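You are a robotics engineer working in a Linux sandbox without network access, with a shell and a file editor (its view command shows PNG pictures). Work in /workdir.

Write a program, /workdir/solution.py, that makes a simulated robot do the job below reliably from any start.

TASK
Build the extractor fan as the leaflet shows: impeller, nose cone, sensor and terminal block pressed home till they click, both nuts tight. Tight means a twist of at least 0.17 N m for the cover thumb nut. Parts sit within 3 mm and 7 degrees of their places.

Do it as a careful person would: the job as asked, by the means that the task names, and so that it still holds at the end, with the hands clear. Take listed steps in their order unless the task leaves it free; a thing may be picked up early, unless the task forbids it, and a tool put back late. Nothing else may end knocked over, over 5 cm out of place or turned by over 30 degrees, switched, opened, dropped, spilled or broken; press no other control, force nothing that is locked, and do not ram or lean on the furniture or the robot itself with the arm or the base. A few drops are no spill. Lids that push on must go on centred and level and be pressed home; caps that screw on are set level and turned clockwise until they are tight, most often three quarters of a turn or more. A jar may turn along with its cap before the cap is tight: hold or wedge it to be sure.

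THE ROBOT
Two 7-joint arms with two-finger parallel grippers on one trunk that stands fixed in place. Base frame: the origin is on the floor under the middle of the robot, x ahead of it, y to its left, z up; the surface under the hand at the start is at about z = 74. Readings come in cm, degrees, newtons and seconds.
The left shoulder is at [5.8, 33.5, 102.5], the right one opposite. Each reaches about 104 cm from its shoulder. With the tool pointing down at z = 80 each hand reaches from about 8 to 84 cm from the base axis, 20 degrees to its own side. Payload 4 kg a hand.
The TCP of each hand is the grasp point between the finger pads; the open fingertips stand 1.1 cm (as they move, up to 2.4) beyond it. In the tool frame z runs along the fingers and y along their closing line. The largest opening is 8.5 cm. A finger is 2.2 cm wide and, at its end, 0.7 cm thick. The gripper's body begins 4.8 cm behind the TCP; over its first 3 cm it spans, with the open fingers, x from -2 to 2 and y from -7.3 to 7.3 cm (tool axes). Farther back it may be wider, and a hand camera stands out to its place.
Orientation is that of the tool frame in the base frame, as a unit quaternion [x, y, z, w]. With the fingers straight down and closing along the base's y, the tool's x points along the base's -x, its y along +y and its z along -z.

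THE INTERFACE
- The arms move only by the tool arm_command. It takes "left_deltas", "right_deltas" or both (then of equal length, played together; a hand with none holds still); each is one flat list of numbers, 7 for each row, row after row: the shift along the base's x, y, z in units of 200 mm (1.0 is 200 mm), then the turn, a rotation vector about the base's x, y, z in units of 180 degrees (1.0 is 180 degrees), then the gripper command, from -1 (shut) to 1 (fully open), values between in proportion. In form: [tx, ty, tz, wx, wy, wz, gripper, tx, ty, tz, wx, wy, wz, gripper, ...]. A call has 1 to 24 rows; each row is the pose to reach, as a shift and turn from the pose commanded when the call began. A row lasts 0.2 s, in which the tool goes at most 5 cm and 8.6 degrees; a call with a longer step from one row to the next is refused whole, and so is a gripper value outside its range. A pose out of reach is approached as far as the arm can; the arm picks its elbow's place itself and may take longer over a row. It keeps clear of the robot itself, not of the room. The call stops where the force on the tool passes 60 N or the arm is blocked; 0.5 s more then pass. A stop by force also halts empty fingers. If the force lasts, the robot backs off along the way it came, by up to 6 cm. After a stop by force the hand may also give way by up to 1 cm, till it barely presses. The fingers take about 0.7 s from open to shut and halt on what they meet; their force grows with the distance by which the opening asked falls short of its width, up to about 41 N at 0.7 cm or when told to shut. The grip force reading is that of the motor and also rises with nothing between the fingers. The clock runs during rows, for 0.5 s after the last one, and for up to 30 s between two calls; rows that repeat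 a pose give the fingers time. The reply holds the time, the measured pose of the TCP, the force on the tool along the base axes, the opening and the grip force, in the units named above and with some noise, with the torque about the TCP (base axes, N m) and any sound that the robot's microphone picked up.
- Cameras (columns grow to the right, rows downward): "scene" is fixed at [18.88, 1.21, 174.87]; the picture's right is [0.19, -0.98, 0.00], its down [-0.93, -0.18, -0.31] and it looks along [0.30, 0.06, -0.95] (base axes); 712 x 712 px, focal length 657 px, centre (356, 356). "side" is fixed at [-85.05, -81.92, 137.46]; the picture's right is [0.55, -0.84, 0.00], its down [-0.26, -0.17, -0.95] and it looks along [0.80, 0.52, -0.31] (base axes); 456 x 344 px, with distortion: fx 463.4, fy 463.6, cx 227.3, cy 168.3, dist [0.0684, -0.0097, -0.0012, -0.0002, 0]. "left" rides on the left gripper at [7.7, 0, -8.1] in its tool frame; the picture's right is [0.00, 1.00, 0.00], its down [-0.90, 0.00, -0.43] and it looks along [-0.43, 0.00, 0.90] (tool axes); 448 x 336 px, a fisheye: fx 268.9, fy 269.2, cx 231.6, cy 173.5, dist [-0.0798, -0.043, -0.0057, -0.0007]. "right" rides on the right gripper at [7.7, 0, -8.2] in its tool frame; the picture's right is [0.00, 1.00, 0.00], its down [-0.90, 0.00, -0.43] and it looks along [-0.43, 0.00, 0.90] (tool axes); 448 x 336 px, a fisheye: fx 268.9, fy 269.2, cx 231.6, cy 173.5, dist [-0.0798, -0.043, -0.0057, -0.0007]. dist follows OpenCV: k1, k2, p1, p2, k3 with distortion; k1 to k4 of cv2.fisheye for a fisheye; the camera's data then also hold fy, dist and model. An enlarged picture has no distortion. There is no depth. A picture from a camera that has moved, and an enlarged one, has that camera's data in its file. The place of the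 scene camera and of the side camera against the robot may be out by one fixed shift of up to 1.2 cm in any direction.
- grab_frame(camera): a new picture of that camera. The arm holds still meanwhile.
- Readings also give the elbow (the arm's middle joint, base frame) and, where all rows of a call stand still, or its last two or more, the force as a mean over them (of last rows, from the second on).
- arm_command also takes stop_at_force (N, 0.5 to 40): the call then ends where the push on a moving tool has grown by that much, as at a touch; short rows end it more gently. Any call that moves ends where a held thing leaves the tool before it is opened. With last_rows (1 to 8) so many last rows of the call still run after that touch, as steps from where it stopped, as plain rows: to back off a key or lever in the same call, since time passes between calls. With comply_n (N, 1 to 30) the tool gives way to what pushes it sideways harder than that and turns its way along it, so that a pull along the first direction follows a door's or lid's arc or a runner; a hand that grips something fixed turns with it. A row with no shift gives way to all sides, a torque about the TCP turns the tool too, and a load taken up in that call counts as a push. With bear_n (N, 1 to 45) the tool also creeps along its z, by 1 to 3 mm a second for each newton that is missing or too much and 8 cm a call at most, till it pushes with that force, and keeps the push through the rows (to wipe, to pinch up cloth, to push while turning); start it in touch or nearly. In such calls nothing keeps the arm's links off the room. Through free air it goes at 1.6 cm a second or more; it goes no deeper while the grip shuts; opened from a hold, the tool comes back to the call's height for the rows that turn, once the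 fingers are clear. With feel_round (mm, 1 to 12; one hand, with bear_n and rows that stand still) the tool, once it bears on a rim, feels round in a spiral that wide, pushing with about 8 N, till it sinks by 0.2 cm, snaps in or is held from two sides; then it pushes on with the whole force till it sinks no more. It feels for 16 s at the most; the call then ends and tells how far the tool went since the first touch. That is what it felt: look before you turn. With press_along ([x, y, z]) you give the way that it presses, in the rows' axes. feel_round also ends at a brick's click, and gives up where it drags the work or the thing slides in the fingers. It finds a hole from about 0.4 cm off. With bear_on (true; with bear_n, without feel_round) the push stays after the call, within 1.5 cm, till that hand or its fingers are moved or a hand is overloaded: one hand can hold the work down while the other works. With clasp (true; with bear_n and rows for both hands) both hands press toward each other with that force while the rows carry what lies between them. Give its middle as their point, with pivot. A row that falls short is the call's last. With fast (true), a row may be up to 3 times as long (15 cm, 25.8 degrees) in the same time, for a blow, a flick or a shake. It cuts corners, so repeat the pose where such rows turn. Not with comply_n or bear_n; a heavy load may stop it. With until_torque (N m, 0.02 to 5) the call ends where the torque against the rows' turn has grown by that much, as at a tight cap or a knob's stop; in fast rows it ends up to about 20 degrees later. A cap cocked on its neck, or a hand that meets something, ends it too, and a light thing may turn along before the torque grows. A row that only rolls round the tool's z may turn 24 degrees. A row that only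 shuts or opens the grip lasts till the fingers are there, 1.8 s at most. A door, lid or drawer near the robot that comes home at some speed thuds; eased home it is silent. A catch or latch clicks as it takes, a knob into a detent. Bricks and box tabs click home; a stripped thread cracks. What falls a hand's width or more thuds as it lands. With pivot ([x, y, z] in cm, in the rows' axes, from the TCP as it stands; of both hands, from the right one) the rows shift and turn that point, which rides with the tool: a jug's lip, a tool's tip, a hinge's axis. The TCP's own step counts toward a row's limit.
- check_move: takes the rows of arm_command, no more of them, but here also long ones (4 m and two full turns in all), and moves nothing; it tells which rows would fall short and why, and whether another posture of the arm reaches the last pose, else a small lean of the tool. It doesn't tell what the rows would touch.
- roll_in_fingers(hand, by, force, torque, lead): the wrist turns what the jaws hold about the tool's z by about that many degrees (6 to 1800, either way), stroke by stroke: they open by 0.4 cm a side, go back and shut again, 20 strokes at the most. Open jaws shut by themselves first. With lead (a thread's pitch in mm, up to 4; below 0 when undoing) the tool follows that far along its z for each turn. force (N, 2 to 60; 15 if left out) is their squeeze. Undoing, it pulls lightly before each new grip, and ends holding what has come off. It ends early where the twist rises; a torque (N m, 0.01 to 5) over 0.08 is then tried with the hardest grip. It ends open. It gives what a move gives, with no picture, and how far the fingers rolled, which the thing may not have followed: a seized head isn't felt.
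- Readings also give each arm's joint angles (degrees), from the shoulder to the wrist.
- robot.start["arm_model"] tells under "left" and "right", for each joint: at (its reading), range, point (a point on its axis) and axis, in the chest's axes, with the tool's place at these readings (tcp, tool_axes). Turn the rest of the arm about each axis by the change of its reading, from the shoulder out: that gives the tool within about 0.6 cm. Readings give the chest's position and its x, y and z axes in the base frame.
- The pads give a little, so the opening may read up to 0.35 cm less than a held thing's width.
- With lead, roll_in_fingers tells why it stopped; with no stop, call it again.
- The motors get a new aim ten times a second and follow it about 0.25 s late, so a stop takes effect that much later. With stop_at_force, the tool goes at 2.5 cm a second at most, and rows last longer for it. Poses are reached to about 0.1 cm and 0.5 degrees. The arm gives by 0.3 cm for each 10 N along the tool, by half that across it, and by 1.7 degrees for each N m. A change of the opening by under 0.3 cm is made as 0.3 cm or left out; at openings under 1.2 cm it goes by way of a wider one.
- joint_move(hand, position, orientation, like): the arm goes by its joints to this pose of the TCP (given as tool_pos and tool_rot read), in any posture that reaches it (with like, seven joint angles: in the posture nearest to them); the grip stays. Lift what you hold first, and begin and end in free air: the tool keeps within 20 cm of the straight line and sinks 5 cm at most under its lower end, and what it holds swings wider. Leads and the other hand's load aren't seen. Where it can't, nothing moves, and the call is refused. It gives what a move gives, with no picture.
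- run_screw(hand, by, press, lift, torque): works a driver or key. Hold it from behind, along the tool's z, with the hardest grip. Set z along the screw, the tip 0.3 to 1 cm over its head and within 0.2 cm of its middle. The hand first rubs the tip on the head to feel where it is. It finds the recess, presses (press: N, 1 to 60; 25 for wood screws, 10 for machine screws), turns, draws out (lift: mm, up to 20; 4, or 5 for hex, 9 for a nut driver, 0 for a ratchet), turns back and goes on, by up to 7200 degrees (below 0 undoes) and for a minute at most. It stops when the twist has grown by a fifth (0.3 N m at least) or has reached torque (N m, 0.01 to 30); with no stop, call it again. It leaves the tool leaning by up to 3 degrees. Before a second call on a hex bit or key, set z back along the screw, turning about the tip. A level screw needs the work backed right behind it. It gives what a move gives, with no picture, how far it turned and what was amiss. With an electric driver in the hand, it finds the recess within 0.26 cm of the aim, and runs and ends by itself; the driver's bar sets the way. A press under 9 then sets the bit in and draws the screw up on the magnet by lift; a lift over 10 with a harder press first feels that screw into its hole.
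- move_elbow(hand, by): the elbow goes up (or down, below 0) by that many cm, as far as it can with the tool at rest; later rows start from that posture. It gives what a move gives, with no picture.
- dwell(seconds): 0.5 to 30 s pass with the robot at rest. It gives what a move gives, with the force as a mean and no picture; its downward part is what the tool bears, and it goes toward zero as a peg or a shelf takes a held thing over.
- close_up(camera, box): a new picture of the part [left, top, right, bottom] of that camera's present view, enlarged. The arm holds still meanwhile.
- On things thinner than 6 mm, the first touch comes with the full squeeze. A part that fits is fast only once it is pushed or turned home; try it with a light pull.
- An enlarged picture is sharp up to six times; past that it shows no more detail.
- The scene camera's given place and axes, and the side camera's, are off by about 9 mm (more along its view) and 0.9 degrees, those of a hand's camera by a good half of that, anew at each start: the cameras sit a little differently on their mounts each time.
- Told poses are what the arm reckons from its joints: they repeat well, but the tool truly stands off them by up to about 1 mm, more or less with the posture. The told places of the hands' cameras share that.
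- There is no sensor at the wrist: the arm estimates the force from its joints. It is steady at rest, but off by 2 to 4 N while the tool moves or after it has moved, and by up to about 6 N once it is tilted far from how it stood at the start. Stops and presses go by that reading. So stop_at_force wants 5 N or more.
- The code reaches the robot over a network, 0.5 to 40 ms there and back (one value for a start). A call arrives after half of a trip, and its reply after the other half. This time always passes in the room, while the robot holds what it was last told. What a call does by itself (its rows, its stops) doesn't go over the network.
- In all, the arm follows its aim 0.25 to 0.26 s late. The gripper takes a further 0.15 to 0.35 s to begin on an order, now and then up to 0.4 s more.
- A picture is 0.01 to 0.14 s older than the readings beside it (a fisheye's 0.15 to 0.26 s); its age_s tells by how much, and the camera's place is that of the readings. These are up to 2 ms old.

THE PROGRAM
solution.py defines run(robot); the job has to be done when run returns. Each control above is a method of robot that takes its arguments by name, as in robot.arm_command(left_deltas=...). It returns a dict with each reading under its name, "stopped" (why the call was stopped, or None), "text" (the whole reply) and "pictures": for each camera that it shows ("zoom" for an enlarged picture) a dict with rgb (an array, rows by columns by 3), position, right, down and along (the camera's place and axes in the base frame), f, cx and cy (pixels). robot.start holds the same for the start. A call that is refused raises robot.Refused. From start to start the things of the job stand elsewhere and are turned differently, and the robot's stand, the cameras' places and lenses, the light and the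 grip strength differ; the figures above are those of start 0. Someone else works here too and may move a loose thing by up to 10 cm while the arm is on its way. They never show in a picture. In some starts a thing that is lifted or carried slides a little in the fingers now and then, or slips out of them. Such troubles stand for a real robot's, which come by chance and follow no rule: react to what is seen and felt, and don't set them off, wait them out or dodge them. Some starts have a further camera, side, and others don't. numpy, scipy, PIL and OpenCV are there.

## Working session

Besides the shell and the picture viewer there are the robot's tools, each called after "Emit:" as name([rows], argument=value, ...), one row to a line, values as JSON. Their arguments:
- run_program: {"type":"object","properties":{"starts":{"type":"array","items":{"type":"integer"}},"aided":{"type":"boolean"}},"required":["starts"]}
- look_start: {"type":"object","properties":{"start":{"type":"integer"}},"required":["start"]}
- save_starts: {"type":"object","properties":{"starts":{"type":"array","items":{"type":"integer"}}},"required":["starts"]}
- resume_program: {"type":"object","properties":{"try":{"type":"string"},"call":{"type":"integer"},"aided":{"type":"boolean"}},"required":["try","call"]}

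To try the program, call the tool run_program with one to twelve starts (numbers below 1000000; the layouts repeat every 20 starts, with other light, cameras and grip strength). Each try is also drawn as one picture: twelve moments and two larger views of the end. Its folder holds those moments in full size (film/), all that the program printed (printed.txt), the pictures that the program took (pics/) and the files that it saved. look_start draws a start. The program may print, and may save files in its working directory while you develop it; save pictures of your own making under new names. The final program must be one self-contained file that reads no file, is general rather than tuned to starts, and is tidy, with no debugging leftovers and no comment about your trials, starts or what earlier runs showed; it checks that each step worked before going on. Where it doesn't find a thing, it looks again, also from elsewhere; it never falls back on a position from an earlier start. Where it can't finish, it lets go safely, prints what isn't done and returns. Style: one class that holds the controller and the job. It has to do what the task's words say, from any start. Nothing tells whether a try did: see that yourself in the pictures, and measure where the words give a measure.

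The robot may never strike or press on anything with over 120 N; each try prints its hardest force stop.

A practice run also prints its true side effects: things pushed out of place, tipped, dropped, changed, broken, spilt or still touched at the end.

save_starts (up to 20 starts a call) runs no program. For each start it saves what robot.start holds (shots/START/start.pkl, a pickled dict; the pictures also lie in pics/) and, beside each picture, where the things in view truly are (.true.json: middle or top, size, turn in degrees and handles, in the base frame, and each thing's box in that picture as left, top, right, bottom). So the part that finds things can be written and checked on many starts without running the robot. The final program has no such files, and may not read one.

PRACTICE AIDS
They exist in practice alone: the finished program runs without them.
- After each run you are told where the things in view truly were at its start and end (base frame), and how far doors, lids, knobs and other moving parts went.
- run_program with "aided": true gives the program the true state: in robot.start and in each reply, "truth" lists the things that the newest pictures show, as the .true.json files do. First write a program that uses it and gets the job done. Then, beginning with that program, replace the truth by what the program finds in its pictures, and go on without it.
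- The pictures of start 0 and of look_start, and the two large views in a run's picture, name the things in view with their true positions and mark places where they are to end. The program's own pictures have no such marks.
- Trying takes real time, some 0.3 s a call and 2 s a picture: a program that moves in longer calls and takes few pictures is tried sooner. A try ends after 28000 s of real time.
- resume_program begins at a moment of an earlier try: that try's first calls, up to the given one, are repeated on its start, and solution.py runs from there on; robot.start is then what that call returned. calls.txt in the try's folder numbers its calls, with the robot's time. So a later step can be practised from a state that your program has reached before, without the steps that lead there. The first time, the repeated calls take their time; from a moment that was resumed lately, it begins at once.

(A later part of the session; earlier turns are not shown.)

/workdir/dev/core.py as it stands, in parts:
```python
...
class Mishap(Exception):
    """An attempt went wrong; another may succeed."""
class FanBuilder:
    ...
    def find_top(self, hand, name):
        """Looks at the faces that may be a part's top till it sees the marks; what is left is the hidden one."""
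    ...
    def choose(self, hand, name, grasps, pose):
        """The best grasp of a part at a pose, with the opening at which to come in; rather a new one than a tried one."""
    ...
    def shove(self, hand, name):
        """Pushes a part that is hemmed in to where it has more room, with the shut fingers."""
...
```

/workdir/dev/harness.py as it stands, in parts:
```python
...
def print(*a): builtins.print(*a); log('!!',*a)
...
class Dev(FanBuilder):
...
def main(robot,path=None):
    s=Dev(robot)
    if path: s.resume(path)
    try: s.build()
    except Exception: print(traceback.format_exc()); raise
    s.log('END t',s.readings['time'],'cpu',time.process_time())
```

```bash
cd /workdir && cat dev/harness.py && cat mk.sh lg.sh ev.sh && cat dev/mock.py
```

```text
# ================= dev harness =================
import pickle, time, os, traceback, builtins
from PIL import Image
TN={'plate':'fan back plate','parts tray':'fan parts tray','cover tray':'fan cover tray','motor':'fan motor','impeller':'impeller','nose cone':'nose cone','timer board':'timer board','capacitor':'capacitor','sensor':'humidity sensor','terminal block':'terminal block','cover':'fan cover','first nut':'cover thumb nut','second nut':'cover thumb nut'}
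np.set_printoptions(precision=2,suppress=True,linewidth=200,legacy='1.25')
LOG=[]
def log(*a):
    if not LOG: LOG.append(open('log.txt','a'))
    LOG[0].write(' '.join(f'{x:.2f}' if isinstance(x,(float,np.floating)) else str(x) for x in a)+'\n'); LOG[0].flush()
def print(*a): builtins.print(*a); log('!!',*a)
class Spy:
    def __init__(s,r): s.r=r; s.start=r.start; s.Refused=r.Refused; s.n=0; s.truth={}; s.fresh={}; s.note(r.start)
    def note(s,rep):
        for t in rep.get('truth') or []:
            if t['name']!='cover thumb nut': s.truth[t['name']]=t; s.fresh[t['name']]=s.n
        n=[t for t in rep.get('truth') or [] if t['name']=='cover thumb nut']
        if n: s.truth['nuts']=n; s.fresh['cover thumb nut']=s.n
    def __getattr__(s,k):
        def f(**a):
            try: rep=getattr(s.r,k)(**a)
            except s.Refused as e: s.n+=1; log(s.n,k,'REFUSED',e); raise
            s.n+=1; s.note(rep)
            h=a.get('hand') or ('left' if 'left_deltas' in a else 'right' if 'right_deltas' in a else None)
            line=f"{s.n} {k} { {x:(len(v)//7 if x.endswith('deltas') else v) for x,v in a.items()} }"
            if h: line+=f" t={rep.get('time')} pos={rep.get(h+'_tool_pos')} F={rep.get(h+'_ft_force')} T={rep.get(h+'_ft_torque')} w={rep.get(h+'_opening')} g={rep.get(h+'_gripper_force')} q={rep.get(h+'_joint angles')}"
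            extra=[l[:150] for l in rep['text'].split('\n') if not l.startswith(('left','right','time','chest','truth'))] if k not in('close_up','grab_frame') else []
            log(line+(' || '+' '.join(extra) if extra else ''))
            return rep
        return f
class Dev(FanBuilder):
    keep=True; depth=0
    def __init__(s,robot):
        if 'pictures' not in robot.start or 'arm_model' not in robot.start or robot.start.get('time',0)>0:
            s.robot=None; s.raw=robot; return
        super().__init__(Spy(robot)); s.start0={k:v for k,v in robot.start.items() if k in('arm_model','chest position')}
    def log(s,*a): log('#',*a)
    def mark(s,tag):
        s.call('dwell',seconds=.5); st={k:v for k,v in s.__dict__.items() if k not in('robot','raw')}; st['n']=s.robot.n
        st['readings']={k:v for k,v in s.readings.items() if k!='pictures'}
        pickle.dump(st,open(f'mark_{s.robot.n}.pkl','wb')); s.log('MARK',tag,s.robot.n,'t',s.readings['time'],'cpu',time.process_time())
    def resume(s,path):
        st=pickle.load(open(path,'rb')); now=s.raw.start; s.robot=Spy(s.raw); s.robot.n=st.pop('n')
        s.barred=[]; s.__dict__.update(st); s.robot.start=s.start0; s.readings.update(now)
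    def picture(s,hand,point,size):
        v=super().picture(hand,point,size); v.n=s.robot.n
        if s.keep:
            d=dict(v.__dict__); d.pop('image'); d['rgb']=cv2.imencode('.jpg',v.rgb,[1,97,cv2.IMWRITE_JPEG_SAMPLING_FACTOR,cv2.IMWRITE_JPEG_SAMPLING_FACTOR_444])[1]
            pickle.dump(dict(view=d,mount=dict(s.mount),white=dict(s.white),where=dict(s.where),held=dict(s.held),seated=dict(s.seated),table=s.table,truth=dict(s.robot.truth)),open(f'view{s.robot.n:04d}.pkl','wb'))
        return v
    def draw(s,view,name,pose,tag=''):
        im=cv2.resize((255*(view.rgb/255)**.7).astype(np.uint8),None,fx=1.5,fy=1.5,interpolation=cv2.INTER_CUBIC)
        for nm,ps in (zip(name,pose) if isinstance(name,list) else [(name,pose)]):
            E=outline(SHAPES[nm],carry(inv(ps),s.camera(view)[:3,3])); P=carry(ps,E[:,:3]); P=P[s.in_sight(view,P,nm)]
            for u in (s.project(view,P)[0]+.5)*1.5-.5: cv2.circle(im,tuple(np.round(u*16).astype(int)),14,(255,0,255),-1,cv2.LINE_AA,4)
        if tag is not None: Image.fromarray(im).save(f'd{view.n:04d}{tag}.jpg',quality=85)
        return im
    def err(s,name,pose):
        c=carry(pose,(0,0,SHAPES[name].height/2)); T=s.robot.truth
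        L=T.get('nuts',[]) if 'nut' in name else [T[TN[name]]] if TN.get(name) in T else []
        if not L: return ''
        t=min(L,key=lambda t:norm(c-t['centre'])); return f"| err{(c-t['centre']).round(2)} yaw={t['yaw']} tilt={t['tilt']} foot={t['foot_top_z'][0]}"
    def fit(s,views,name,guess,spread=RESTING,window=.3,axes=np.eye(3),calibrate=False):
        p,sh=super().fit(views,name,guess,spread,window,axes,calibrate)
        who=traceback.extract_stack(limit=2)[0].name
        if who=='<genexpr>': who=traceback.extract_stack(limit=3)[0].name
        if who=='examine': s.exam=(views,name); s.fits.append((round(sh,2),round(float(p[2,2]),2)))
        elif who!='calibrate' or calibrate:
            s.log(f'fit[{who}]',name,float(sh),axes.T@(middle(name,p)-middle(name,guess)),(axes.T@turn_between(guess,p)).round(1),s.err(name,p))
            if s.keep and who!='take_stock': s.draw(views[0],name,p)
        if calibrate: m=inv(MOUNT)@s.mount[views[0].hand]; s.log('mount',len(views),m[:3,3],turn_between(np.eye(4),m),'table',p[2,3],'bright',views[1].rgb.mean(),'noise',views[1].noise)
        return p,sh
    def scan(s,view,name,*a,**k):
        s.depth+=1
        try: r=super().scan(view,name,*a,**k)
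        finally: s.depth-=1
        who=traceback.extract_stack(limit=2)[0].name
        if not s.depth and who not in('calibrate','examine'): s.log(f'scan[{who}]',name,np.array([x for x,_ in r]),s.err(name,r[0][1]))
        return r
    def take_stock(s,tray,pose,view):
        super().take_stock(tray,pose,view); N=[n for n in s.where if not n.startswith(('behind','holder'))]; s.draw(view,N,[s.where[n] for n in N])
    def examine(s,hand,name,centre):
        s.fits=[]; r=super().examine(hand,name,centre); s.log('EXAMINE',name,centre,r,sorted(s.fits[:-1])[::-1][:8],'rest',s.fits[-1:],*((s.err(name,s.where[name]),'my tilt',round(np.degrees(np.arccos(np.clip(s.where[name][2,2],-1,1))))) if r else ()))
        if r:
            for v in s.exam[0]: s.draw(v,name,s.where[name])
        s.exam=None; return r
    def check_load(s,hand):
        super().check_load(hand); l=s.held[hand]; s.log('LOAD',l.name,s.err(l.name,s.pose(hand)@l.pose))
    def marks(s,*a):
        r=super().marks(*a); s.log('marks',r); return r
    def choose(s,hand,name,grasps,pose):
        g=super().choose(hand,name,grasps,pose); who=traceback.extract_stack(limit=2)[0].name
        if who!='<lambda>' and hasattr(g,'tool'): s.log('choose',who,hand,name,grasps.__name__,g.cost,'open',g.opening,'hd',round(azimuth(g.tool[:,0])),'lean',round(np.degrees(np.arcsin(g.tool[2,0]))),'strain',s.strain(hand,g.tool))
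        return g
    def install(s,name):
        s.mark('install '+name); return super().install(name)
    def insert(s,hand):
        s.mark('insert'); return super().insert(hand)
    def screw_on(s,name):
        s.mark('screw'); super().screw_on(name)
        h=list(s.busy)[0]; s.picture(h,s.where[name][:3,3],13); s.log('nut end',s.err(name,s.where[name]),s.err('cover',s.where['cover']))
    def unwind(s,hand):
        s.log('UNWIND',hand); super().unwind(hand)
    def shove(s,hand,name):
        s.log('UNWIND-no: SHOVE',name); super().shove(hand,name)
    def wiggle(s,hand):
        z=s.pose(hand)[2,3]; super().wiggle(hand); s.log('UNWIND-no: WIGGLE',s.held[hand].name,'sank',z-s.pose(hand)[2,3])
    def prepare(s):
        if not s.worker: super().prepare()
def main(robot,path=None):
    s=Dev(robot)
    if path: s.resume(path)
    try: s.build()
    except Exception: print(traceback.format_exc()); raise
    s.log('END t',s.readings['time'],'cpu',time.process_time())
#!/bin/bash
# mk.sh files... : core + harness + experiment files -> solution.py
cd /workdir; (sed '/^def run(robot)/,$d' dev/core.py; cat dev/harness.py; for f in "$@"; do cat dev/$f; done) > solution.py; python3 -c "import solution"
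#!/bin/bash
# lg.sh run : condensed log
grep -v -e ' dwell' -e close_up /workdir/runs/$1*/log.txt | sed 's/arm_command //; s/left_deltas/L/; s/right_deltas/R/; s/ q=\[[^]]*\]//; s/ T=\[[^]]*\]//; s/the force on the tool changed.*/F/; s/np.float64//g; s/stop_at_force/sf/' | tr -d "'"
#!/bin/bash
# ev.sh run : events only
grep -E '^(!!|# (MARK install|UNWIND|EXAMINE|choose|marks|nut end|mount|END))|heard|roll_in|REFUSED|left the|no longer' /workdir/runs/$1*/log.txt | sed 's/arm_command //; s/left_deltas/L/; s/right_deltas/R/; s/ q=\[[^]]*\]//; s/ T=\[[^]]*\]//; s/the force on the tool changed.*/F/; s/stop_at_force/sf/; s/ pos=\[[^]]*\]//' | tr -d "'" | cut -c1-${2:-200}
"""kinematic mock: mock.py S [part-to-drop|- [seed]] ; vision = truth"""
import sys,pickle,builtins; sys.path[:0]=['/workdir/dev']
import core; from core import *
from off import world
from kin2 import track,fk
def same(a,b): return SHAPES[a] is SHAPES[b]
class Bot:
    class Refused(Exception): pass
    def __init__(s,S,drop,seed):
        s.start=pickle.load(open(f'/workdir/shots/{S}/start.pkl','rb')); s.W=world(S); s.T=s.W.where; s.rng=np.random.default_rng(seed); s.drop=list(drop); s.notes=[]
        for n in('sensor','terminal block'):
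            for _ in range(2000):
                p=turned(n,s.T[n],(0,0,s.rng.uniform(0,360)))
                if s.W.clearance(hull(n,p),[n])>-.03: break
            s.T[n]=p
        s.q={h:np.array(s.start[h+'_joint angles']) for h in SIDE}; s.cmd={h:s.W.pose(h) for h in SIDE}; s.pos=dict(s.cmd); s.w={h:8.5 for h in SIDE}; s.F={h:0. for h in SIDE}; s.hold={h:None for h in SIDE}; s.t=0; s.snapped=set(); s.tight=set(); s.order=[]; s.rows=0; s.ymax=0; s.uy=0
    def rep(s,**k):
        r=dict(time=s.t,stopped=None,text=''); r.update(k)
        for h in SIDE: r.update({h+'_tool_pos':s.pos[h][:3,3].copy(),h+'_tool_rot':Rotation.from_matrix(s.pos[h][:3,:3]).as_quat(),h+'_ft_force':(0,0,s.F[h]),h+'_opening':s.w[h],h+'_joint angles':s.q[h]})
        return r
    def dwell(s,seconds): s.t+=seconds; return s.rep()
    def joint_move(s,hand,position,orientation,like):
        for t in np.linspace(0,1,12):
            T,J,_=fk(s.start,hand,s.q[hand]*(1-t)+t*np.array(like)); pts=carry(T,wire(gripper(8.5))); s.uy=max(s.uy,np.abs(J[:,1]).max(),np.abs(pts[:,1]).max()-5)
            if s.W.clearance(pts)<2: s.notes.append(f'UNWHIT{s.t:.0f}')
        s.q[hand]=np.array(like); s.cmd[hand]=s.pos[hand]=s.W.home[hand]; s.t+=8
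        if s.t>20: s.notes.append(f'unwind{s.t:.0f}')
        return s.rep()
    def over_seat(s,n,p):
        for m in STEPS:
            seat=s.T['plate']@STEPS[m].seat
            if same(m,n) and norm((p-seat)[:2,3])<.3 and p[2,2]>.99: return seat[2,3]+(.6 if SHAPES[n] is NUT else 0)
    def between(s,h,p,w):
        pad=carry(p,[(x,0,fingertip(w)-z) for x in(-1,0,1) for z in(.2,.6)])
        n=min(STEPS,key=lambda n:(round(distance(carry(inv(s.T[n]),pad),SHAPES[n].solids),1),-s.T[n][2,3])); return n if distance(carry(inv(s.T[n]),pad),SHAPES[n].solids)<.6 else None
    def arm_command(s,left_deltas=None,right_deltas=None,stop_at_force=None):
        h='left' if left_deltas else 'right'; R=np.reshape(left_deltas or right_deltas,(-1,7)); assert len(R)<=24
        c0=s.cmd[h]; P=[frame(c0[:3,3]+20*r[:3],180*r[3:6])@shift(*-c0[:3,3])@c0 for r in R]
        for a,b in zip([c0]+P,P):
            if norm((a-b)[:3,3])>5 or norm(turn_between(a,b))>8.6: raise s.Refused('step too long')
        s.t+=.5; heard=None; w=(R[0,6]+1)*4.25
        if w>.5 and s.hold[h]:
            n=s.hold[h][0]; s.hold[h]=None; z=s.over_seat(n,s.T[n])
            if z is None: s.T[n]=settled(n,s.T[n],s.W.floor(middle(n,s.T[n])))
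            else: s.T[n]=level(s.T[n],z); s.order.append(n); s.W.seated.update({n:0} if n=='cover' else {})
        if w<.5 and not s.hold[h] and s.w[h]>.5 and len(R)==1 and norm(R[0,:3])<1e-6 and (n:=s.between(h,s.pos[h],s.w[h])):
            g=inv(s.pos[h])@s.T[n]; s.hold[h]=(n,g); s.rows=0; s.when=s.rng.integers(4,26)
            s.w[h]=np.ptp(hull(n,g)[:,1]) if n not in('cover','impeller') else STEPS[n].grips[0][1]
        elif not s.hold[h]: s.w[h]=w
        f0=s.F[h]
        for p in P:
            s.t+=.2; s.cmd[h]=p; up=0; n=None
            if s.hold[h]:
                n,g=s.hold[h]; q=p@g; z=s.over_seat(n,q); up=max(0,z-q[2,3] if z else s.W.floor(middle(n,q))-hull(n,q)[:,2].min())
            elif s.w[h]==0:
                tip=carry(p,(0,0,fingertip(0))); L=[(hull(m,s.T[m])[:,2].max(),m) for m in STEPS if norm(tip[:2]-middle(m,s.T[m])[:2])<1]
                if L: z,n=max(L); up=max(0,z-tip[2])
                if L and up>.1 and n not in s.order: s.T[n]=shift(*(p-s.pos[h])[:2,3])@s.T[n]; s.notes.append('drag')
            s.pos[h]=shift(z=up)@p; s.F[h]=15*up
            if s.hold[h]: s.T[n]=s.pos[h]@g; s.rows+=1
            if n and STEPS[n].clicks and s.F[h]>{'impeller':44,'nose cone':12,'sensor':25,'terminal block':35}[n] and n not in s.snapped: s.snapped.add(n); heard='snap'
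            s.q[h]=track(s.start,h,s.q[h],p,its=2); got,J,_=fk(s.start,h,s.q[h]); s.ymax=max(s.ymax,np.abs(J[:,1]).max()) if s.t>20 else 0
            if norm((got-p)[:3,3])>.3 or norm(turn_between(got,p))>1 or s.q[h][5]<5: s.notes.append(f'joint{s.t:.0f}')
            pts=carry(s.pos[h],wire(gripper(s.w[h]))); ig=[n] if n else []
            c=s.W.clearance(pts,ig+['motor']*('impeller' in s.order))
            if c<-.02 or pts[:,2].min()<74: s.notes.append(f'hit{s.t:.0f}:{c:.2f}:'+min(s.T,key=lambda m:s.W.clearance(pts,[o for o in s.T if o!=m])))
            if s.hold[h] and s.drop and s.drop[0]==n and s.rows>=s.when:
                s.drop.pop(0); s.hold[h]=None; s.w[h]=0; c=middle(n,s.T[n]); ways=rests(n)+[grounded(n,turn(x=180))]*STEPS[n].flat
                if n=='timer board': ways=ways[1:]
                if n=='motor': ways=ways[:2]
                for k in range(2000):
                    xy=c+s.rng.normal(0,1.5+k/100,3); q=turn(z=s.rng.uniform(0,360))@ways[s.rng.integers(len(ways))]; q=shift(*(xy-middle(n,q))[:2],s.W.floor(xy))@q
                    if s.W.clearance(np.vstack([hull(n,q),middle(n,q)]),[n])>.02 and all(distance(carry(inv(q),hull(o,s.T[o])),SHAPES[n].bulk)>0 for o in s.T if o!=n): break
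                s.T[n]=q; s.notes.append(f'DROP {n} up={q[2,2]:.0f} floor={s.W.floor(xy)-74:.1f} {carry(inv(s.T["plate"]),xy)[:2].round(1)}'); s.cmd[h]=s.pos[h]; return s.rep(stopped='left the tool')
            if s.F[h]>(f0+stop_at_force if stop_at_force else 60):
                s.cmd[h]=s.pos[h]; s.F[h]=0
                if not stop_at_force: s.notes.append('FORCE')
                return s.rep(stopped='force',heard=heard)
        return s.rep(heard=heard)
    def roll_in_fingers(s,hand,by,force,torque,lead):
        n=s.between(hand,s.pos[hand],2.5); z=74+7.29; new=s.T[n][2,3]-by/3600; s.T[n]=level(s.T[n],max(new,z)); s.t+=10
        if new<z and torque>.2: s.tight.add(n)
        return s.rep(stopped='the twist rose' if new<z else None)
class M(FanBuilder):
    def picture(s,hand,point,size):
        if not s.still: s.call('dwell',seconds=.5)
        l=carry(inv(s.pose(hand)@MOUNT),point)
        if abs(l[0]/l[2])>1 or abs(l[1]/l[2])>.7: s.robot.notes.append(f'offview{s.robot.t:.0f}')
        return Record(hand=hand,tool=s.pose(hand))
    def calibrate(s,hand): s.find_plate(hand); s.table_for[hand]=74.
    def scan(s,view,name,rest,centre,reach,count=1,fine=False):
        T=s.robot.T; L=[]
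        for n in T:
            if same(n,name) and (np.abs((middle(n,T[n])-centre)[:2])<reach).all() and abs(abs(T[n][2,2])-abs(rest[2,2]))<.3:
                p=T[n]
                if n in STEPS and STEPS[n].marked and abs(p[2,2])<.5 and s.robot.rng.random()<.5 and not fine: p=turned(n,p,(0,0,180))
                if n in STEPS and STEPS[n].marked and abs(p[2,2])>.5 and p[2,2]*rest[2,2]<0: p=turned(n,p,180*p[:3,0])
                if n in STEPS and STEPS[n].marked and fine and p[:3,2]@rest[:3,2]<0: p=turned(n,p,180*p[:3,0])
                L.append((1.,p))
        return L+[(.2,shift(*centre-middle(name,rest)*(1,1,0))@rest)]
    def fit(s,views,name,guess,spread=None,window=.3,axes=None,calibrate=False):
        T=s.robot.T; L=[]
        for n in T:
            if same(n,name) and norm(middle(n,T[n])-middle(n,guess))<.9:
                P=[T[n]]+([turned(n,T[n],a*T[n][:3,0]) for a in((90,180,270) if n=='terminal block' else(180,))] if n in STEPS and STEPS[n].marked else [])
                for p in P:
                    if p[:3,2]@guess[:3,2]>.93:
                        q=p@turn(z=azimuth((inv(p)@guess)[:,0])) if SHAPES[n].period<180 else max((p,p@turn(z=180)),key=lambda q:q[:,0]@guess[:,0])
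                        return q,.9
        return guess,.2
    def marks(s,view,name,pose):
        t=s.camera(view)[:3,3]-carry(pose,(0,0,SHAPES[name].height))
        return None if pose[:3,2]@t/norm(t)<.25 else .5*(pose[:3,2]@s.robot.T[name][:3,2]>.9)
def trial(S,drop=(),seed=0,only=None):
    b=Bot(S,drop,seed); out=[]; core.print=lambda *a:out.append(' '.join(map(str,a))); m=M(b)
    if only:
        m.prepare(); m.prepare=lambda:0; names=list(STEPS); k=names.index(only)
        for n in names[:k]: b.T[n]=b.T['plate']@STEPS[n].seat; m.seated[n]=STEPS[n].seat; m.finished.append(n); b.order.append(n); m.clicked.add(n)
        if k>7: b.W.seated['cover']=0
        m.note_plate(m.where['plate']); inst=m.install
        class Done(Exception): pass
        def install(n):
            if n!=only: raise Done
            inst(n)
        m.install=install
        try: m.build()
        except Done: out.append('ok')
    else: m.build()
    return f'{S}/{seed} t={b.t:.0f} y={b.ymax:.0f}/{b.uy:.0f} unw={sum(x[:3]=="unw" for x in b.notes)} '+' '.join(out).replace('Trouble: the ','')[:110]+' | '+' '.join([x for x in dict.fromkeys(b.notes) if x[:5] not in('joint','unwin')][:4])
if __name__=='__main__':
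    a=sys.argv[1:]
    for S in eval(a[0]):
        if len(a)>1:
            for n in a[1].split(','): builtins.print(trial(S%20,[n],S,n),flush=True)
        else: builtins.print(trial(S%20,(),S),flush=True)
```

```bash
cd /workdir && export OMP_NUM_THREADS=1; (timeout 560 python3 dev/mock.py "range(0,20,2)" > /tmp/m0.txt 2>&1 &) ; timeout 560 python3 dev/mock.py "range(1,20,2)" > /tmp/m1.txt 2>&1; sleep 5; cut -c1-260 /tmp/m0.txt /tmp/m1.txt | tail -80
```

```text
0/0 t=596 y=52/47 unw=1 The fan is built. | 
2/2 t=552 y=52/47 unw=0 The fan is built. | 
4/4 t=585 y=54/53 unw=1 The fan is built. | 
6/6 t=588 y=50/49 unw=2 The fan is built. | 
8/8 t=597 y=54/45 unw=3 The fan is built. | 
10/10 t=571 y=54/48 unw=2 The fan is built. | 
12/12 t=565 y=50/45 unw=0 The fan is built. | 
14/14 t=563 y=51/47 unw=0 The fan is built. | 
16/16 t=542 y=52/46 unw=0 The fan is built. | 
1/1 t=565 y=53/53 unw=0 The fan is built. | 
3/3 t=520 y=52/46 unw=0 The fan is built. | 
5/5 t=576 y=49/56 unw=2 The fan is built. | UNWHIT297
7/7 t=570 y=52/50 unw=3 The fan is built. | 
9/9 t=546 y=53/47 unw=4 The fan is built. | UNWHIT188 UNWHIT266
11/11 t=534 y=54/48 unw=1 The fan is built. | 
13/13 t=597 y=55/50 unw=0 The fan is built. | 
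15/15 t=569 y=50/49 unw=1 The fan is built. | 
17/17 t=568 y=52/44 unw=0 The fan is built. | 
19/19 t=551 y=49/46 unw=0 The fan is built. | 
```

```bash
cd /workdir && ls runs | tail -20; ./ev.sh 028_start2 220 | sed -n 1,200p | grep -n -A45 'MARK install sensor'
```

```text
018_start5
019_start3
020_start3
021_start4
022_start4
023_start4
024_start1
024_start5
025_start2
025_start9
026_start10
026_start2
026_start6
027_start6
028_start11
028_start2
028_start7
028_start8
029_start11
030_start11
24:# MARK install sensor 179 t 297.10 cpu 56.61
25-# marks 0.00
26-# marks 0.27
27-# choose present left sensor turning_grasps 22.12 open 3.36 hd 5 lean -30 strain 0.96
28-# choose present left sensor flat_grasps 10.39 open 3.36 hd 5 lean 0 strain 0.00
29-# UNWIND-no: DRAG sensor
30-# EXAMINE sensor [58.69  8.35 75.03] True [(0.94, 0.0), (0.94, 0.0), (0.94, 0.0), (0.94, 0.0), (0.94, 0.0), (0.94, -0.0), (0.94, -0.0), (0.94, -0.0)] rest [(0.88, -0.0)] | err[-0.04 -0.01  0.03] yaw=-69.0 tilt=90 foot=74
31-# marks 0.00
32-# marks 0.26
33-# choose present left sensor turning_grasps 22.27 open 3.36 hd 7 lean -30 strain 0.94
34-# choose present left sensor flat_grasps 10.41 open 3.36 hd 7 lean 0 strain 0.00
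35-# UNWIND-no: DRAG sensor
36-# EXAMINE sensor [58.74  8.46 75.03] True [(0.92, 0.01), (0.92, 0.01), (0.92, 0.01), (0.92, 0.01), (0.92, -0.01), (0.92, -0.01), (0.91, 0.01), (0.91, 0.01)] rest [(0.88, -0.0)] | err[-0.07  0.03  0.03] yaw=-68.0 tilt=90 
37-# marks 0.26
38-# choose present left sensor turning_grasps 22.39 open 3.36 hd 7 lean -30 strain 0.94
39-# choose present left sensor flat_grasps 10.36 open 3.36 hd 7 lean 0 strain 0.00
40-# UNWIND-no: DRAG sensor
41-# EXAMINE sensor [58.77  8.52 75.03] True [(0.87, 0.02), (0.87, 0.02), (0.87, 0.02), (0.87, -0.02), (0.87, -0.02), (0.86, 0.02), (0.86, 0.02), (0.86, 0.02)] rest [(0.88, 0.0)] | err[-0.03 -0.03  0.04] yaw=-68.0 tilt=90 f
42-# marks 0.00
43-# marks 0.27
44-# choose present left sensor turning_grasps 22.38 open 3.36 hd 8 lean -30 strain 0.92
45-# choose present left sensor flat_grasps 10.35 open 3.36 hd 8 lean 0 strain 0.01
46-# UNWIND-no: DRAG sensor
47-# EXAMINE sensor [58.86  8.67 75.03] True [(0.9, 0.01), (0.9, 0.01), (0.9, 0.01), (0.9, 0.01), (0.9, 0.01), (0.9, -0.01), (0.9, -0.01), (0.9, -0.01)] rest [(0.81, -0.0)] | err[-0.02 -0.04  0.06] yaw=-68.0 tilt=90 foot=74
48-# marks 0.27
49-# choose present left sensor turning_grasps 22.66 open 3.36 hd 10 lean -31 strain 1.00
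50-# choose present left sensor flat_grasps 4.79 open 3.69 hd -81 lean 0 strain 0.00
51-# choose pick left sensor flat_grasps 4.79 open 3.69 hd -81 lean 0 strain 0.00
52-# marks 0.25
53-# choose present left sensor turning_grasps 0.35 open 3.36 hd -30 lean -30 strain 0.00
54-# choose pick left sensor turning_grasps 0.35 open 3.36 hd -30 lean -30 strain 0.00
55-# marks 0.26
56-# choose present left sensor seating_grasps 1.04 open 3.40 hd -120 lean 0 strain 0.00
57-# choose pick left sensor seating_grasps 1.04 open 3.40 hd -120 lean 0 strain 0.00
58-309 {L: 3} t=540.9 F=[-1.5, 1.9, 20.7] w=1.99 g=39.4 || heard: snap
59-# MARK install terminal block 313 t 545.70 cpu 89.21
60-# marks 0.00
61-# marks 0.00
62-# marks 0.56
63-# choose present left terminal block turning_grasps 5.08 open 3.26 hd -69 lean -30 strain 0.39
64-# choose present left terminal block flat_grasps 1.23 open 4.36 hd -69 lean 0 strain 0.00
65-# choose pick left terminal block flat_grasps 1.23 open 4.36 hd -69 lean 0 strain 0.00
66-# marks 0.55
67-# choose present left terminal block turning_grasps 0.35 open 4.36 hd -60 lean -30 strain 0.00
68-# choose pick left terminal block turning_grasps 0.35 open 4.36 hd -60 lean -30 strain 0.00
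69-# UNWIND left
```

```bash
cd /workdir && echo "def run(robot): main(robot,'/workdir/runs/028_start2/mark_179.pkl')" > dev/r1.py; cat > dev/stop.py <<'EOF'
def only(names):
    inst=Dev.install
    def install(s,name):
        if name not in names: raise Mishap('stop here')
        return inst(s,name)
    Dev.install=install
    Dev.look_again0=Dev.look_again
    def look_again(s,name):
        if name in names: s.look_again0(name)
    Dev.look_again=look_again
EOF
cat > dev/r1.py <<'EOF'
def run(robot):
    only(['sensor']); main(robot,'/workdir/runs/028_start2/mark_179.pkl')
EOF
./mk.sh stop.py r1.py; ls runs/028_start2 | head -30; head -3 runs/028_start2/calls.txt | cut -c1-200
```

```text
calls.txt
d0007.jpg
d0031.jpg
d0037.jpg
d0061.jpg
d0065.jpg
d0070.jpg
d0075.jpg
d0076.jpg
d0083.jpg
d0087.jpg
d0092.jpg
d0097.jpg
d0098.jpg
d0110.jpg
d0115.jpg
d0120.jpg
d0121.jpg
d0134.jpg
d0139.jpg
d0145.jpg
d0146.jpg
d0153.jpg
d0157.jpg
d0160.jpg
d0165.jpg
d0170.jpg
d0171.jpg
d0178.jpg
d0182.jpg
1 1.2 s arm_command
2 9.0 s joint_move
3 9.8 s arm_command
```

Emit:
resume_program(try="028_start2", call=179, aided=true)

```text
start 2: the program ran to its end; ended at 419 s after 75 calls; force stops 0; side effects: none; picture: runs/031_start2/film.png
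truly, at the start (base frame, cm): fan back plate middle [46.6, -5.2, 78.1], turned -86.0 degrees; fan motor middle [40.7, 11.0, 76.3], turned -146.0 degrees; timer board middle [57.1, 12.2, 76.5], turned -90.0 degrees; capacitor middle [56.2, 23.2, 76.3], turned 101.0 degrees; fan cover middle [51.5, -39.0, 78.6], turned -92.0 degrees; impeller middle [41.3, 25.0, 75.7], turned 103.0 degrees; nose cone middle [50.2, 23.7, 75.1], turned -97.0 degrees; humidity sensor middle [58.5, 8.1, 75.0], turned -135.0 degrees; terminal block middle [51.0, 9.5, 75.0], turned 20.0 degrees; cover thumb nut middle [38.2, -33.9, 75.5], turned -92.0 degrees; cover thumb nut middle [36.3, -38.2, 75.5], turned 132.0 degrees; fan parts tray middle [49.5, 18.2, 74.7], turned -90.0 degrees; fan cover tray middle [48.0, -38.8, 74.6], turned -92.0 degrees; fan leaflet middle [75.7, -19.3, 87.3], turned -91.0 degrees
truly, at the end (base frame, cm): fan back plate middle [46.6, -5.3, 78.1], turned -86.0 degrees; fan motor middle [46.7, -5.2, 76.4], turned 150.0 degrees; timer board middle [48.3, -11.6, 76.6], turned -86.0 degrees; capacitor middle [41.7, 0.7, 76.4], turned 45.0 degrees; fan cover middle [51.5, -39.0, 78.6], turned -92.0 degrees; impeller middle [46.6, -5.2, 78.5], turned 107.0 degrees; nose cone middle [46.7, -5.2, 80.0], turned 177.0 degrees; humidity sensor middle [46.7, 1.2, 76.2], turned -86.0 degrees; terminal block middle [51.0, 9.5, 75.0], turned 20.0 degrees; cover thumb nut middle [38.2, -33.9, 75.5], turned -92.0 degrees; cover thumb nut middle [36.3, -38.2, 75.5], turned 132.0 degrees; fan cover tray middle [48.0, -38.8, 74.6], turned -92.0 degrees; fan parts tray middle [49.5, 18.1, 74.7], turned -90.0 degrees
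Trouble: stop here.
Trouble: stop here.
Trouble: stop here.
Trouble: stop here.
Trouble: stop here.
Trouble: stop here.
Not done: terminal block, cover, first nut, second nut
```

```bash
cd /workdir && ./lg.sh 031 | cut -c1-200 | head -120
```

```text
# MARK install sensor 180 t 298.20 cpu 0.54
181 {L: 14} t=301.8 pos=[53.5, 12.03, 82.3] F=[2.7, -1.1, 2.1] w=8.53 g=0.0
# scan[measure] sensor [1.76] | err[-0.04  0.17  0.03] yaw=-156.0 tilt=90 foot=74.4
# fit[measure] sensor 0.41 [-0.02  0.12  0.  ] [-0.   0.   6.8] | err[ 0.04 -0.02  0.03] yaw=-156.0 tilt=90 foot=74.4
# fit[measure] sensor 1.00 [ 0.07 -0.02  0.  ] [0.  0.  0.7] | err[0.03 0.15 0.03] yaw=-156.0 tilt=90 foot=74.4
# marks 0.00
184 {L: 23} t=308.4 pos=[61.81, 8.26, 82.3] F=[2.6, 0.8, 0.5] w=8.48 g=0.0
# scan[measure] sensor [1.82] | err[0.06 0.07 0.03] yaw=-156.0 tilt=90 foot=74.4
# fit[measure] sensor 0.98 [-0.07  0.17 -0.  ] [ 0.  -0.   0.4] | err[-0.01  0.04  0.03] yaw=-156.0 tilt=90 foot=74.4
# marks 0.25
# choose present left sensor turning_grasps 22.14 open 3.36 hd 5 lean -30 strain 0.96
# choose present left sensor flat_grasps 3.27 open 4.78 hd -85 lean 0 strain 0.00
# choose pick left sensor flat_grasps 3.27 open 4.78 hd -85 lean 0 strain 0.00
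187 {L: 18} t=315.2 pos=[58.39, 8.94, 79.39] F=[2.4, -0.6, -0.2] w=4.81 g=0.1
# scan[measure] sensor [1.58] | err[-0.01  0.14  0.03] yaw=-156.0 tilt=90 foot=74.4
# fit[measure] sensor 1.00 [0.   0.09 0.  ] [-0.1 -0.  -0.4] | err[-0.01  0.12  0.03] yaw=-156.0 tilt=90 foot=74.4
190 {L: 1} t=317.1 pos=[58.39, 8.94, 79.4] F=[2.3, -0.5, -0.2] w=4.81 g=0.0
191 {L: 6, sf: 10} t=318.8 pos=[58.35, 9.06, 77.16] F=[3.1, -0.6, 0.0] w=4.81 g=0.0
192 {L: 1} t=320.6 pos=[58.41, 9.05, 77.28] F=[2.5, -0.5, 2.0] w=3.4 g=39.5
# fit[pick] sensor 1.00 [-0.01 -0.03 -0.  ] [-0.   0.   0.1] | err[0.02 0.1  0.02] yaw=98.0 tilt=90 foot=74.4
195 {L: 3} t=322.9 pos=[58.41, 9.02, 79.23] F=[1.7, -0.6, 0.3] w=3.4 g=39.8
196 {L: 17} t=329.9 pos=[43.93, 15.52, 78.71] F=[0.3, 1.7, 0.1] w=3.4 g=39.0
197 {L: 12, sf: 6} t=333.0 pos=[43.97, 15.52, 77.28] F=[-0.6, 0.7, 1.3] w=3.4 g=39.1 || stopped in row 12 (left hand): F
198 {L: 1} t=334.1 pos=[43.98, 15.51, 77.29] F=[-0.6, 0.6, 1.4] w=4.81 g=0.0
199 {L: 3} t=335.3 pos=[43.91, 15.53, 80.33] F=[3.2, 0.3, 0.5] w=4.77 g=0.0
200 {L: 16} t=339.2 pos=[46.42, 13.18, 82.34] F=[-0.3, 0.3, 1.2] w=8.53 g=0.0
# scan[measure] sensor [1.78] | err[0.08 0.11 0.03] yaw=-92.0 tilt=90 foot=74.4
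# fit[measure] sensor 0.95 [-0.06 -0.01  0.  ] [-0. -0.  0.] | err[0.02 0.1  0.03] yaw=-92.0 tilt=90 foot=74.4
# marks 0.25
# choose present left sensor turning_grasps 0.35 open 3.36 hd -30 lean -30 strain 0.00
# choose pick left sensor turning_grasps 0.35 open 3.36 hd -30 lean -30 strain 0.00
203 {L: 8} t=343.4 pos=[45.62, 13.72, 79.79] F=[0.3, -1.1, -0.1] w=3.32 g=0.2
# scan[measure] sensor [1.74] | err[0.02 0.2  0.03] yaw=-92.0 tilt=90 foot=74.4
# fit[measure] sensor 0.98 [-0.03  0.04  0.01] [ 0.  -0.  -0.1] | err[-0.01  0.14  0.04] yaw=-92.0 tilt=90 foot=74.4
206 {L: 1} t=346.0 pos=[45.59, 13.63, 79.81] F=[0.5, -1.1, 0.5] w=3.32 g=0.1
207 {L: 8, sf: 10} t=348.2 pos=[44.31, 14.36, 77.22] F=[1.6, 0.2, 1.6] w=3.32 g=0.0
208 {L: 1} t=349.5 pos=[44.31, 14.36, 77.22] F=[1.7, 0.3, 1.7] w=1.99 g=39.4
# fit[pick] sensor 0.74 [ 0.01  0.02 -0.  ] [-0.  -0.   0.5] | err[-0.07  0.1   0.04] yaw=92.0 tilt=90 foot=74.4
211 {L: 3} t=351.7 pos=[44.31, 14.33, 79.3] F=[1.5, 0.3, -0.8] w=1.99 g=39.7
212 {L: 14} t=355.9 pos=[43.32, 15.42, 84.7] F=[0.8, -0.9, -1.4] w=1.99 g=40.3
213 {L: 14} t=359.2 pos=[42.35, 16.42, 78.66] F=[0.6, -1.4, 2.3] w=1.99 g=39.3
214 {L: 12, sf: 6} t=362.2 pos=[42.39, 16.37, 77.01] F=[1.9, -1.7, 4.1] w=1.99 g=40.1
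215 {L: 1} t=363.3 pos=[42.39, 16.35, 76.87] F=[2.4, -1.8, 1.3] w=3.36 g=0.0
216 {L: 3} t=364.4 pos=[42.36, 16.38, 79.89] F=[1.8, -1.9, 1.6] w=3.36 g=0.1
217 {L: 18} t=369.0 pos=[46.47, 17.05, 83.49] F=[-0.5, 0.1, 0.7] w=8.53 g=0.0
# scan[measure] sensor [1.74] | err[0.02 0.01 0.04] yaw=-120.0 tilt=0 foot=74.4
# fit[measure] sensor 0.99 [-0.    0.03  0.  ] [ 0.1 -0.   0.5] | err[0.01 0.04 0.04] yaw=-120.0 tilt=0 foot=74.4
# marks 0.27
# choose present left sensor seating_grasps 1.04 open 3.40 hd -119 lean 0 strain 0.00
# choose pick left sensor seating_grasps 1.04 open 3.40 hd -119 lean 0 strain 0.00
220 {L: 17} t=374.2 pos=[43.37, 18.3, 81.78] F=[1.7, 0.6, 1.1] w=3.4 g=0.0
# scan[measure] sensor [1.67] | err[0.01 0.04 0.04] yaw=-120.0 tilt=0 foot=74.4
# fit[measure] sensor 1.00 [-0.04 -0.01  0.  ] [ 0.   0.  -0.3] | err[-0.02  0.03  0.04] yaw=-120.0 tilt=0 foot=74.4
223 {L: 1} t=376.1 pos=[43.39, 18.3, 81.82] F=[2.1, 0.3, 1.1] w=3.4 g=0.1
224 {L: 8, sf: 10} t=378.3 pos=[43.39, 18.29, 78.97] F=[0.3, -1.3, 2.9] w=3.4 g=0.0
225 {L: 1} t=379.4 pos=[43.39, 18.29, 78.97] F=[0.1, -1.3, 3.0] w=1.99 g=39.7
# fit[pick] sensor 0.83 [ 0.05  0.01 -0.  ] [-0.  -0.1  1.1] | err[0.05 0.08 0.04] yaw=-120.0 tilt=2 foot=74.4
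228 {L: 3} t=381.6 pos=[43.42, 18.36, 80.98] F=[-0.9, 0.5, 0.0] w=1.99 g=39.9
# MARK insert 229 t 382.60 cpu 7.69
230 {L: 16} t=386.4 pos=[46.59, 1.12, 84.23] F=[1.8, -0.2, 0.4] w=1.99 g=39.6
# fit[check_load] sensor 0.76 [0.06 0.02 0.  ] [-0.2  0.1  0.9] | err[-0.04  0.03  0.15] yaw=-87.0 tilt=0 foot=79.6
# LOAD sensor | err[-0.04  0.03  0.15] yaw=-87.0 tilt=0 foot=79.6
# fit[check_plate] plate 0.91 [-0.03 -0.01 -0.  ] [-0.  0. -0.] | err[-0.01  0.03  0.1 ] yaw=-86.0 tilt=0 foot=74.0
234 {L: 1} t=388.3 pos=[46.61, 1.15, 84.25] F=[2.1, -1.2, 0.3] w=1.99 g=39.7
235 {L: 11, sf: 8} t=391.1 pos=[46.6, 1.26, 80.33] F=[0.9, 0.6, 2.3] w=1.99 g=39.8
236 {L: 11, sf: 8} t=393.7 pos=[46.62, 1.14, 79.3] F=[-0.1, 0.6, 3.9] w=1.99 g=40.5 || stopped in row 11 (left hand): F
237 {L: 5} t=395.4 pos=[46.64, 1.12, 79.26] F=[-1.4, 1.8, 16.8] w=1.99 g=39.8
238 {L: 3} t=396.5 pos=[46.63, 1.13, 79.19] F=[-1.3, 2.0, 20.3] w=1.99 g=39.6 || heard: snap
239 {L: 3} t=397.6 pos=[46.65, 1.12, 79.2] F=[-1.6, 2.4, 4.8] w=1.99 g=39.7
240 {L: 1} t=398.7 pos=[46.66, 1.11, 79.2] F=[0.3, 1.1, 3.8] w=2.69 g=0.0
241 {L: 3} t=399.9 pos=[46.63, 1.15, 82.18] F=[0.6, 0.7, 1.2] w=2.69 g=0.0
!! Trouble: stop here.
242 {L: 1} t=401.0 pos=[46.72, 1.11, 82.16] F=[0.4, 0.5, 2.0] w=3.67 g=0.0
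243 {L: 4} t=402.3 pos=[46.64, 1.1, 86.22] F=[0.2, 2.1, -0.4] w=3.67 g=0.1
!! Trouble: stop here.
244 {L: 1} t=403.4 pos=[46.65, 1.09, 86.17] F=[0.1, 1.7, 0.3] w=4.68 g=0.0
245 {L: 4} t=404.8 pos=[46.64, 1.11, 90.17] F=[1.0, -0.9, -1.0] w=4.68 g=0.1
!! Trouble: stop here.
246 {L: 1} t=406.1 pos=[46.64, 1.11, 90.16] F=[1.2, -1.0, -1.0] w=5.67 g=0.1
247 {L: 4} t=407.4 pos=[46.68, 1.1, 94.16] F=[0.6, -0.3, -0.9] w=5.67 g=0.1
!! Trouble: stop here.
248 {L: 1} t=408.6 pos=[46.68, 1.1, 94.18] F=[0.4, -0.3, -1.0] w=6.68 g=0.1
249 {L: 4} t=409.9 pos=[46.65, 1.1, 98.15] F=[1.6, -0.5, 0.1] w=6.68 g=0.1
!! Trouble: stop here.
250 {L: 1} t=411.0 pos=[46.65, 1.11, 98.14] F=[1.6, -0.5, 0.1] w=7.69 g=0.0
251 {L: 4} t=412.4 pos=[46.66, 1.04, 102.24] F=[0.7, -1.1, -0.4] w=7.69 g=0.0
!! Trouble: stop here.
252 {L: 1} t=413.5 pos=[46.67, 1.08, 102.16] F=[1.0, -1.8, -0.5] w=8.53 g=0.1
253 {L: 4} t=414.8 pos=[46.62, 1.12, 106.2] F=[1.9, 0.1, -1.1] w=8.53 g=0.1
254 {L: 19} t=419.2 pos=[38.03, 41.98, 105.95] F=[1.6, -0.4, 0.1] w=8.53 g=0.1
!! Not done: terminal block, cover, first nut, second nut
# END t 419.20 cpu 7.94
```

```bash
cd /workdir && cat > dev/stop.py <<'EOF'
class Done(Exception): pass
def only(names):
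    inst=Dev.install
    def install(s,name):
        if name not in names: raise Done
        return inst(s,name)
    Dev.install=install
    b=Dev.build
    def build(s):
        try: b(s)
        except Done: print('done with',names)
    Dev.build=build
EOF
cat > dev/r1.py <<'EOF'
def run(robot):
    only(['sensor'])
    def present(s,hand,name):
        s.find_top(hand,name); s.shove(hand,name); s.find_top(hand,name)
        for g in (s.turning_grasps,s.flat_grasps): s.choose(hand,name,g,s.where[name])
        s.shove(hand,name)
        s.find_top(hand,'terminal block'); s.shove(hand,'terminal block'); s.shove(hand,'capacitor')
        raise Done
    Dev.present=present
    main(robot,'/workdir/runs/028_start2/mark_179.pkl')
EOF
./mk.sh stop.py r1.py
```

```text
(no output)
```

Emit:
resume_program(try="028_start2", call=179, aided=true)

```text
start 2: the program ran to its end; ended at 1233 s after 434 calls; force stops 0; side effects: none; picture: runs/032_start2/film.png
truly, at the start (base frame, cm): fan back plate middle [46.6, -5.2, 78.1], turned -86.0 degrees; fan motor middle [40.7, 11.0, 76.3], turned -146.0 degrees; timer board middle [57.1, 12.2, 76.5], turned -90.0 degrees; capacitor middle [56.2, 23.2, 76.3], turned 101.0 degrees; fan cover middle [51.5, -39.0, 78.6], turned -92.0 degrees; impeller middle [41.3, 25.0, 75.7], turned 103.0 degrees; nose cone middle [50.2, 23.7, 75.1], turned -97.0 degrees; humidity sensor middle [58.5, 8.1, 75.0], turned -135.0 degrees; terminal block middle [51.0, 9.5, 75.0], turned 20.0 degrees; cover thumb nut middle [38.2, -33.9, 75.5], turned -92.0 degrees; cover thumb nut middle [36.3, -38.2, 75.5], turned 132.0 degrees; fan parts tray middle [49.5, 18.2, 74.7], turned -90.0 degrees; fan cover tray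 middle [48.0, -38.8, 74.6], turned -92.0 degrees; fan leaflet middle [75.7, -19.3, 87.3], turned -91.0 degrees
truly, at the end (base frame, cm): fan back plate middle [46.6, -5.2, 78.1], turned -86.0 degrees; fan motor middle [46.6, -5.2, 76.4], turned 150.0 degrees; timer board middle [48.3, -11.6, 76.6], turned -86.0 degrees; capacitor middle [41.6, 0.7, 76.4], turned 45.0 degrees; fan cover middle [51.5, -39.0, 78.6], turned -92.0 degrees; impeller middle [46.6, -5.2, 78.5], turned 107.0 degrees; nose cone middle [46.6, -5.2, 80.0], turned 177.0 degrees; humidity sensor middle [61.0, 8.9, 75.0], turned -67.0 degrees; terminal block middle [47.0, 12.7, 75.0], turned 26.0 degrees; cover thumb nut middle [38.2, -33.9, 75.5], turned -92.0 degrees; cover thumb nut middle [36.3, -38.2, 75.5], turned 132.0 degrees; fan cover tray middle [48.0, -38.8, 74.6], turned -92.0 degrees; fan parts tray middle [49.5, 18.2, 74.7], turned -90.0 degrees
Trouble: no way to get at the capacitor.
Trouble: no way to get at the capacitor.
Trouble: no way to get at the capacitor.
Trouble: no way to get at the capacitor.
Trouble: no way to get at the capacitor.
Trouble: no way to get at the capacitor.
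Not done: sensor, terminal block, cover, first nut, second nut
```

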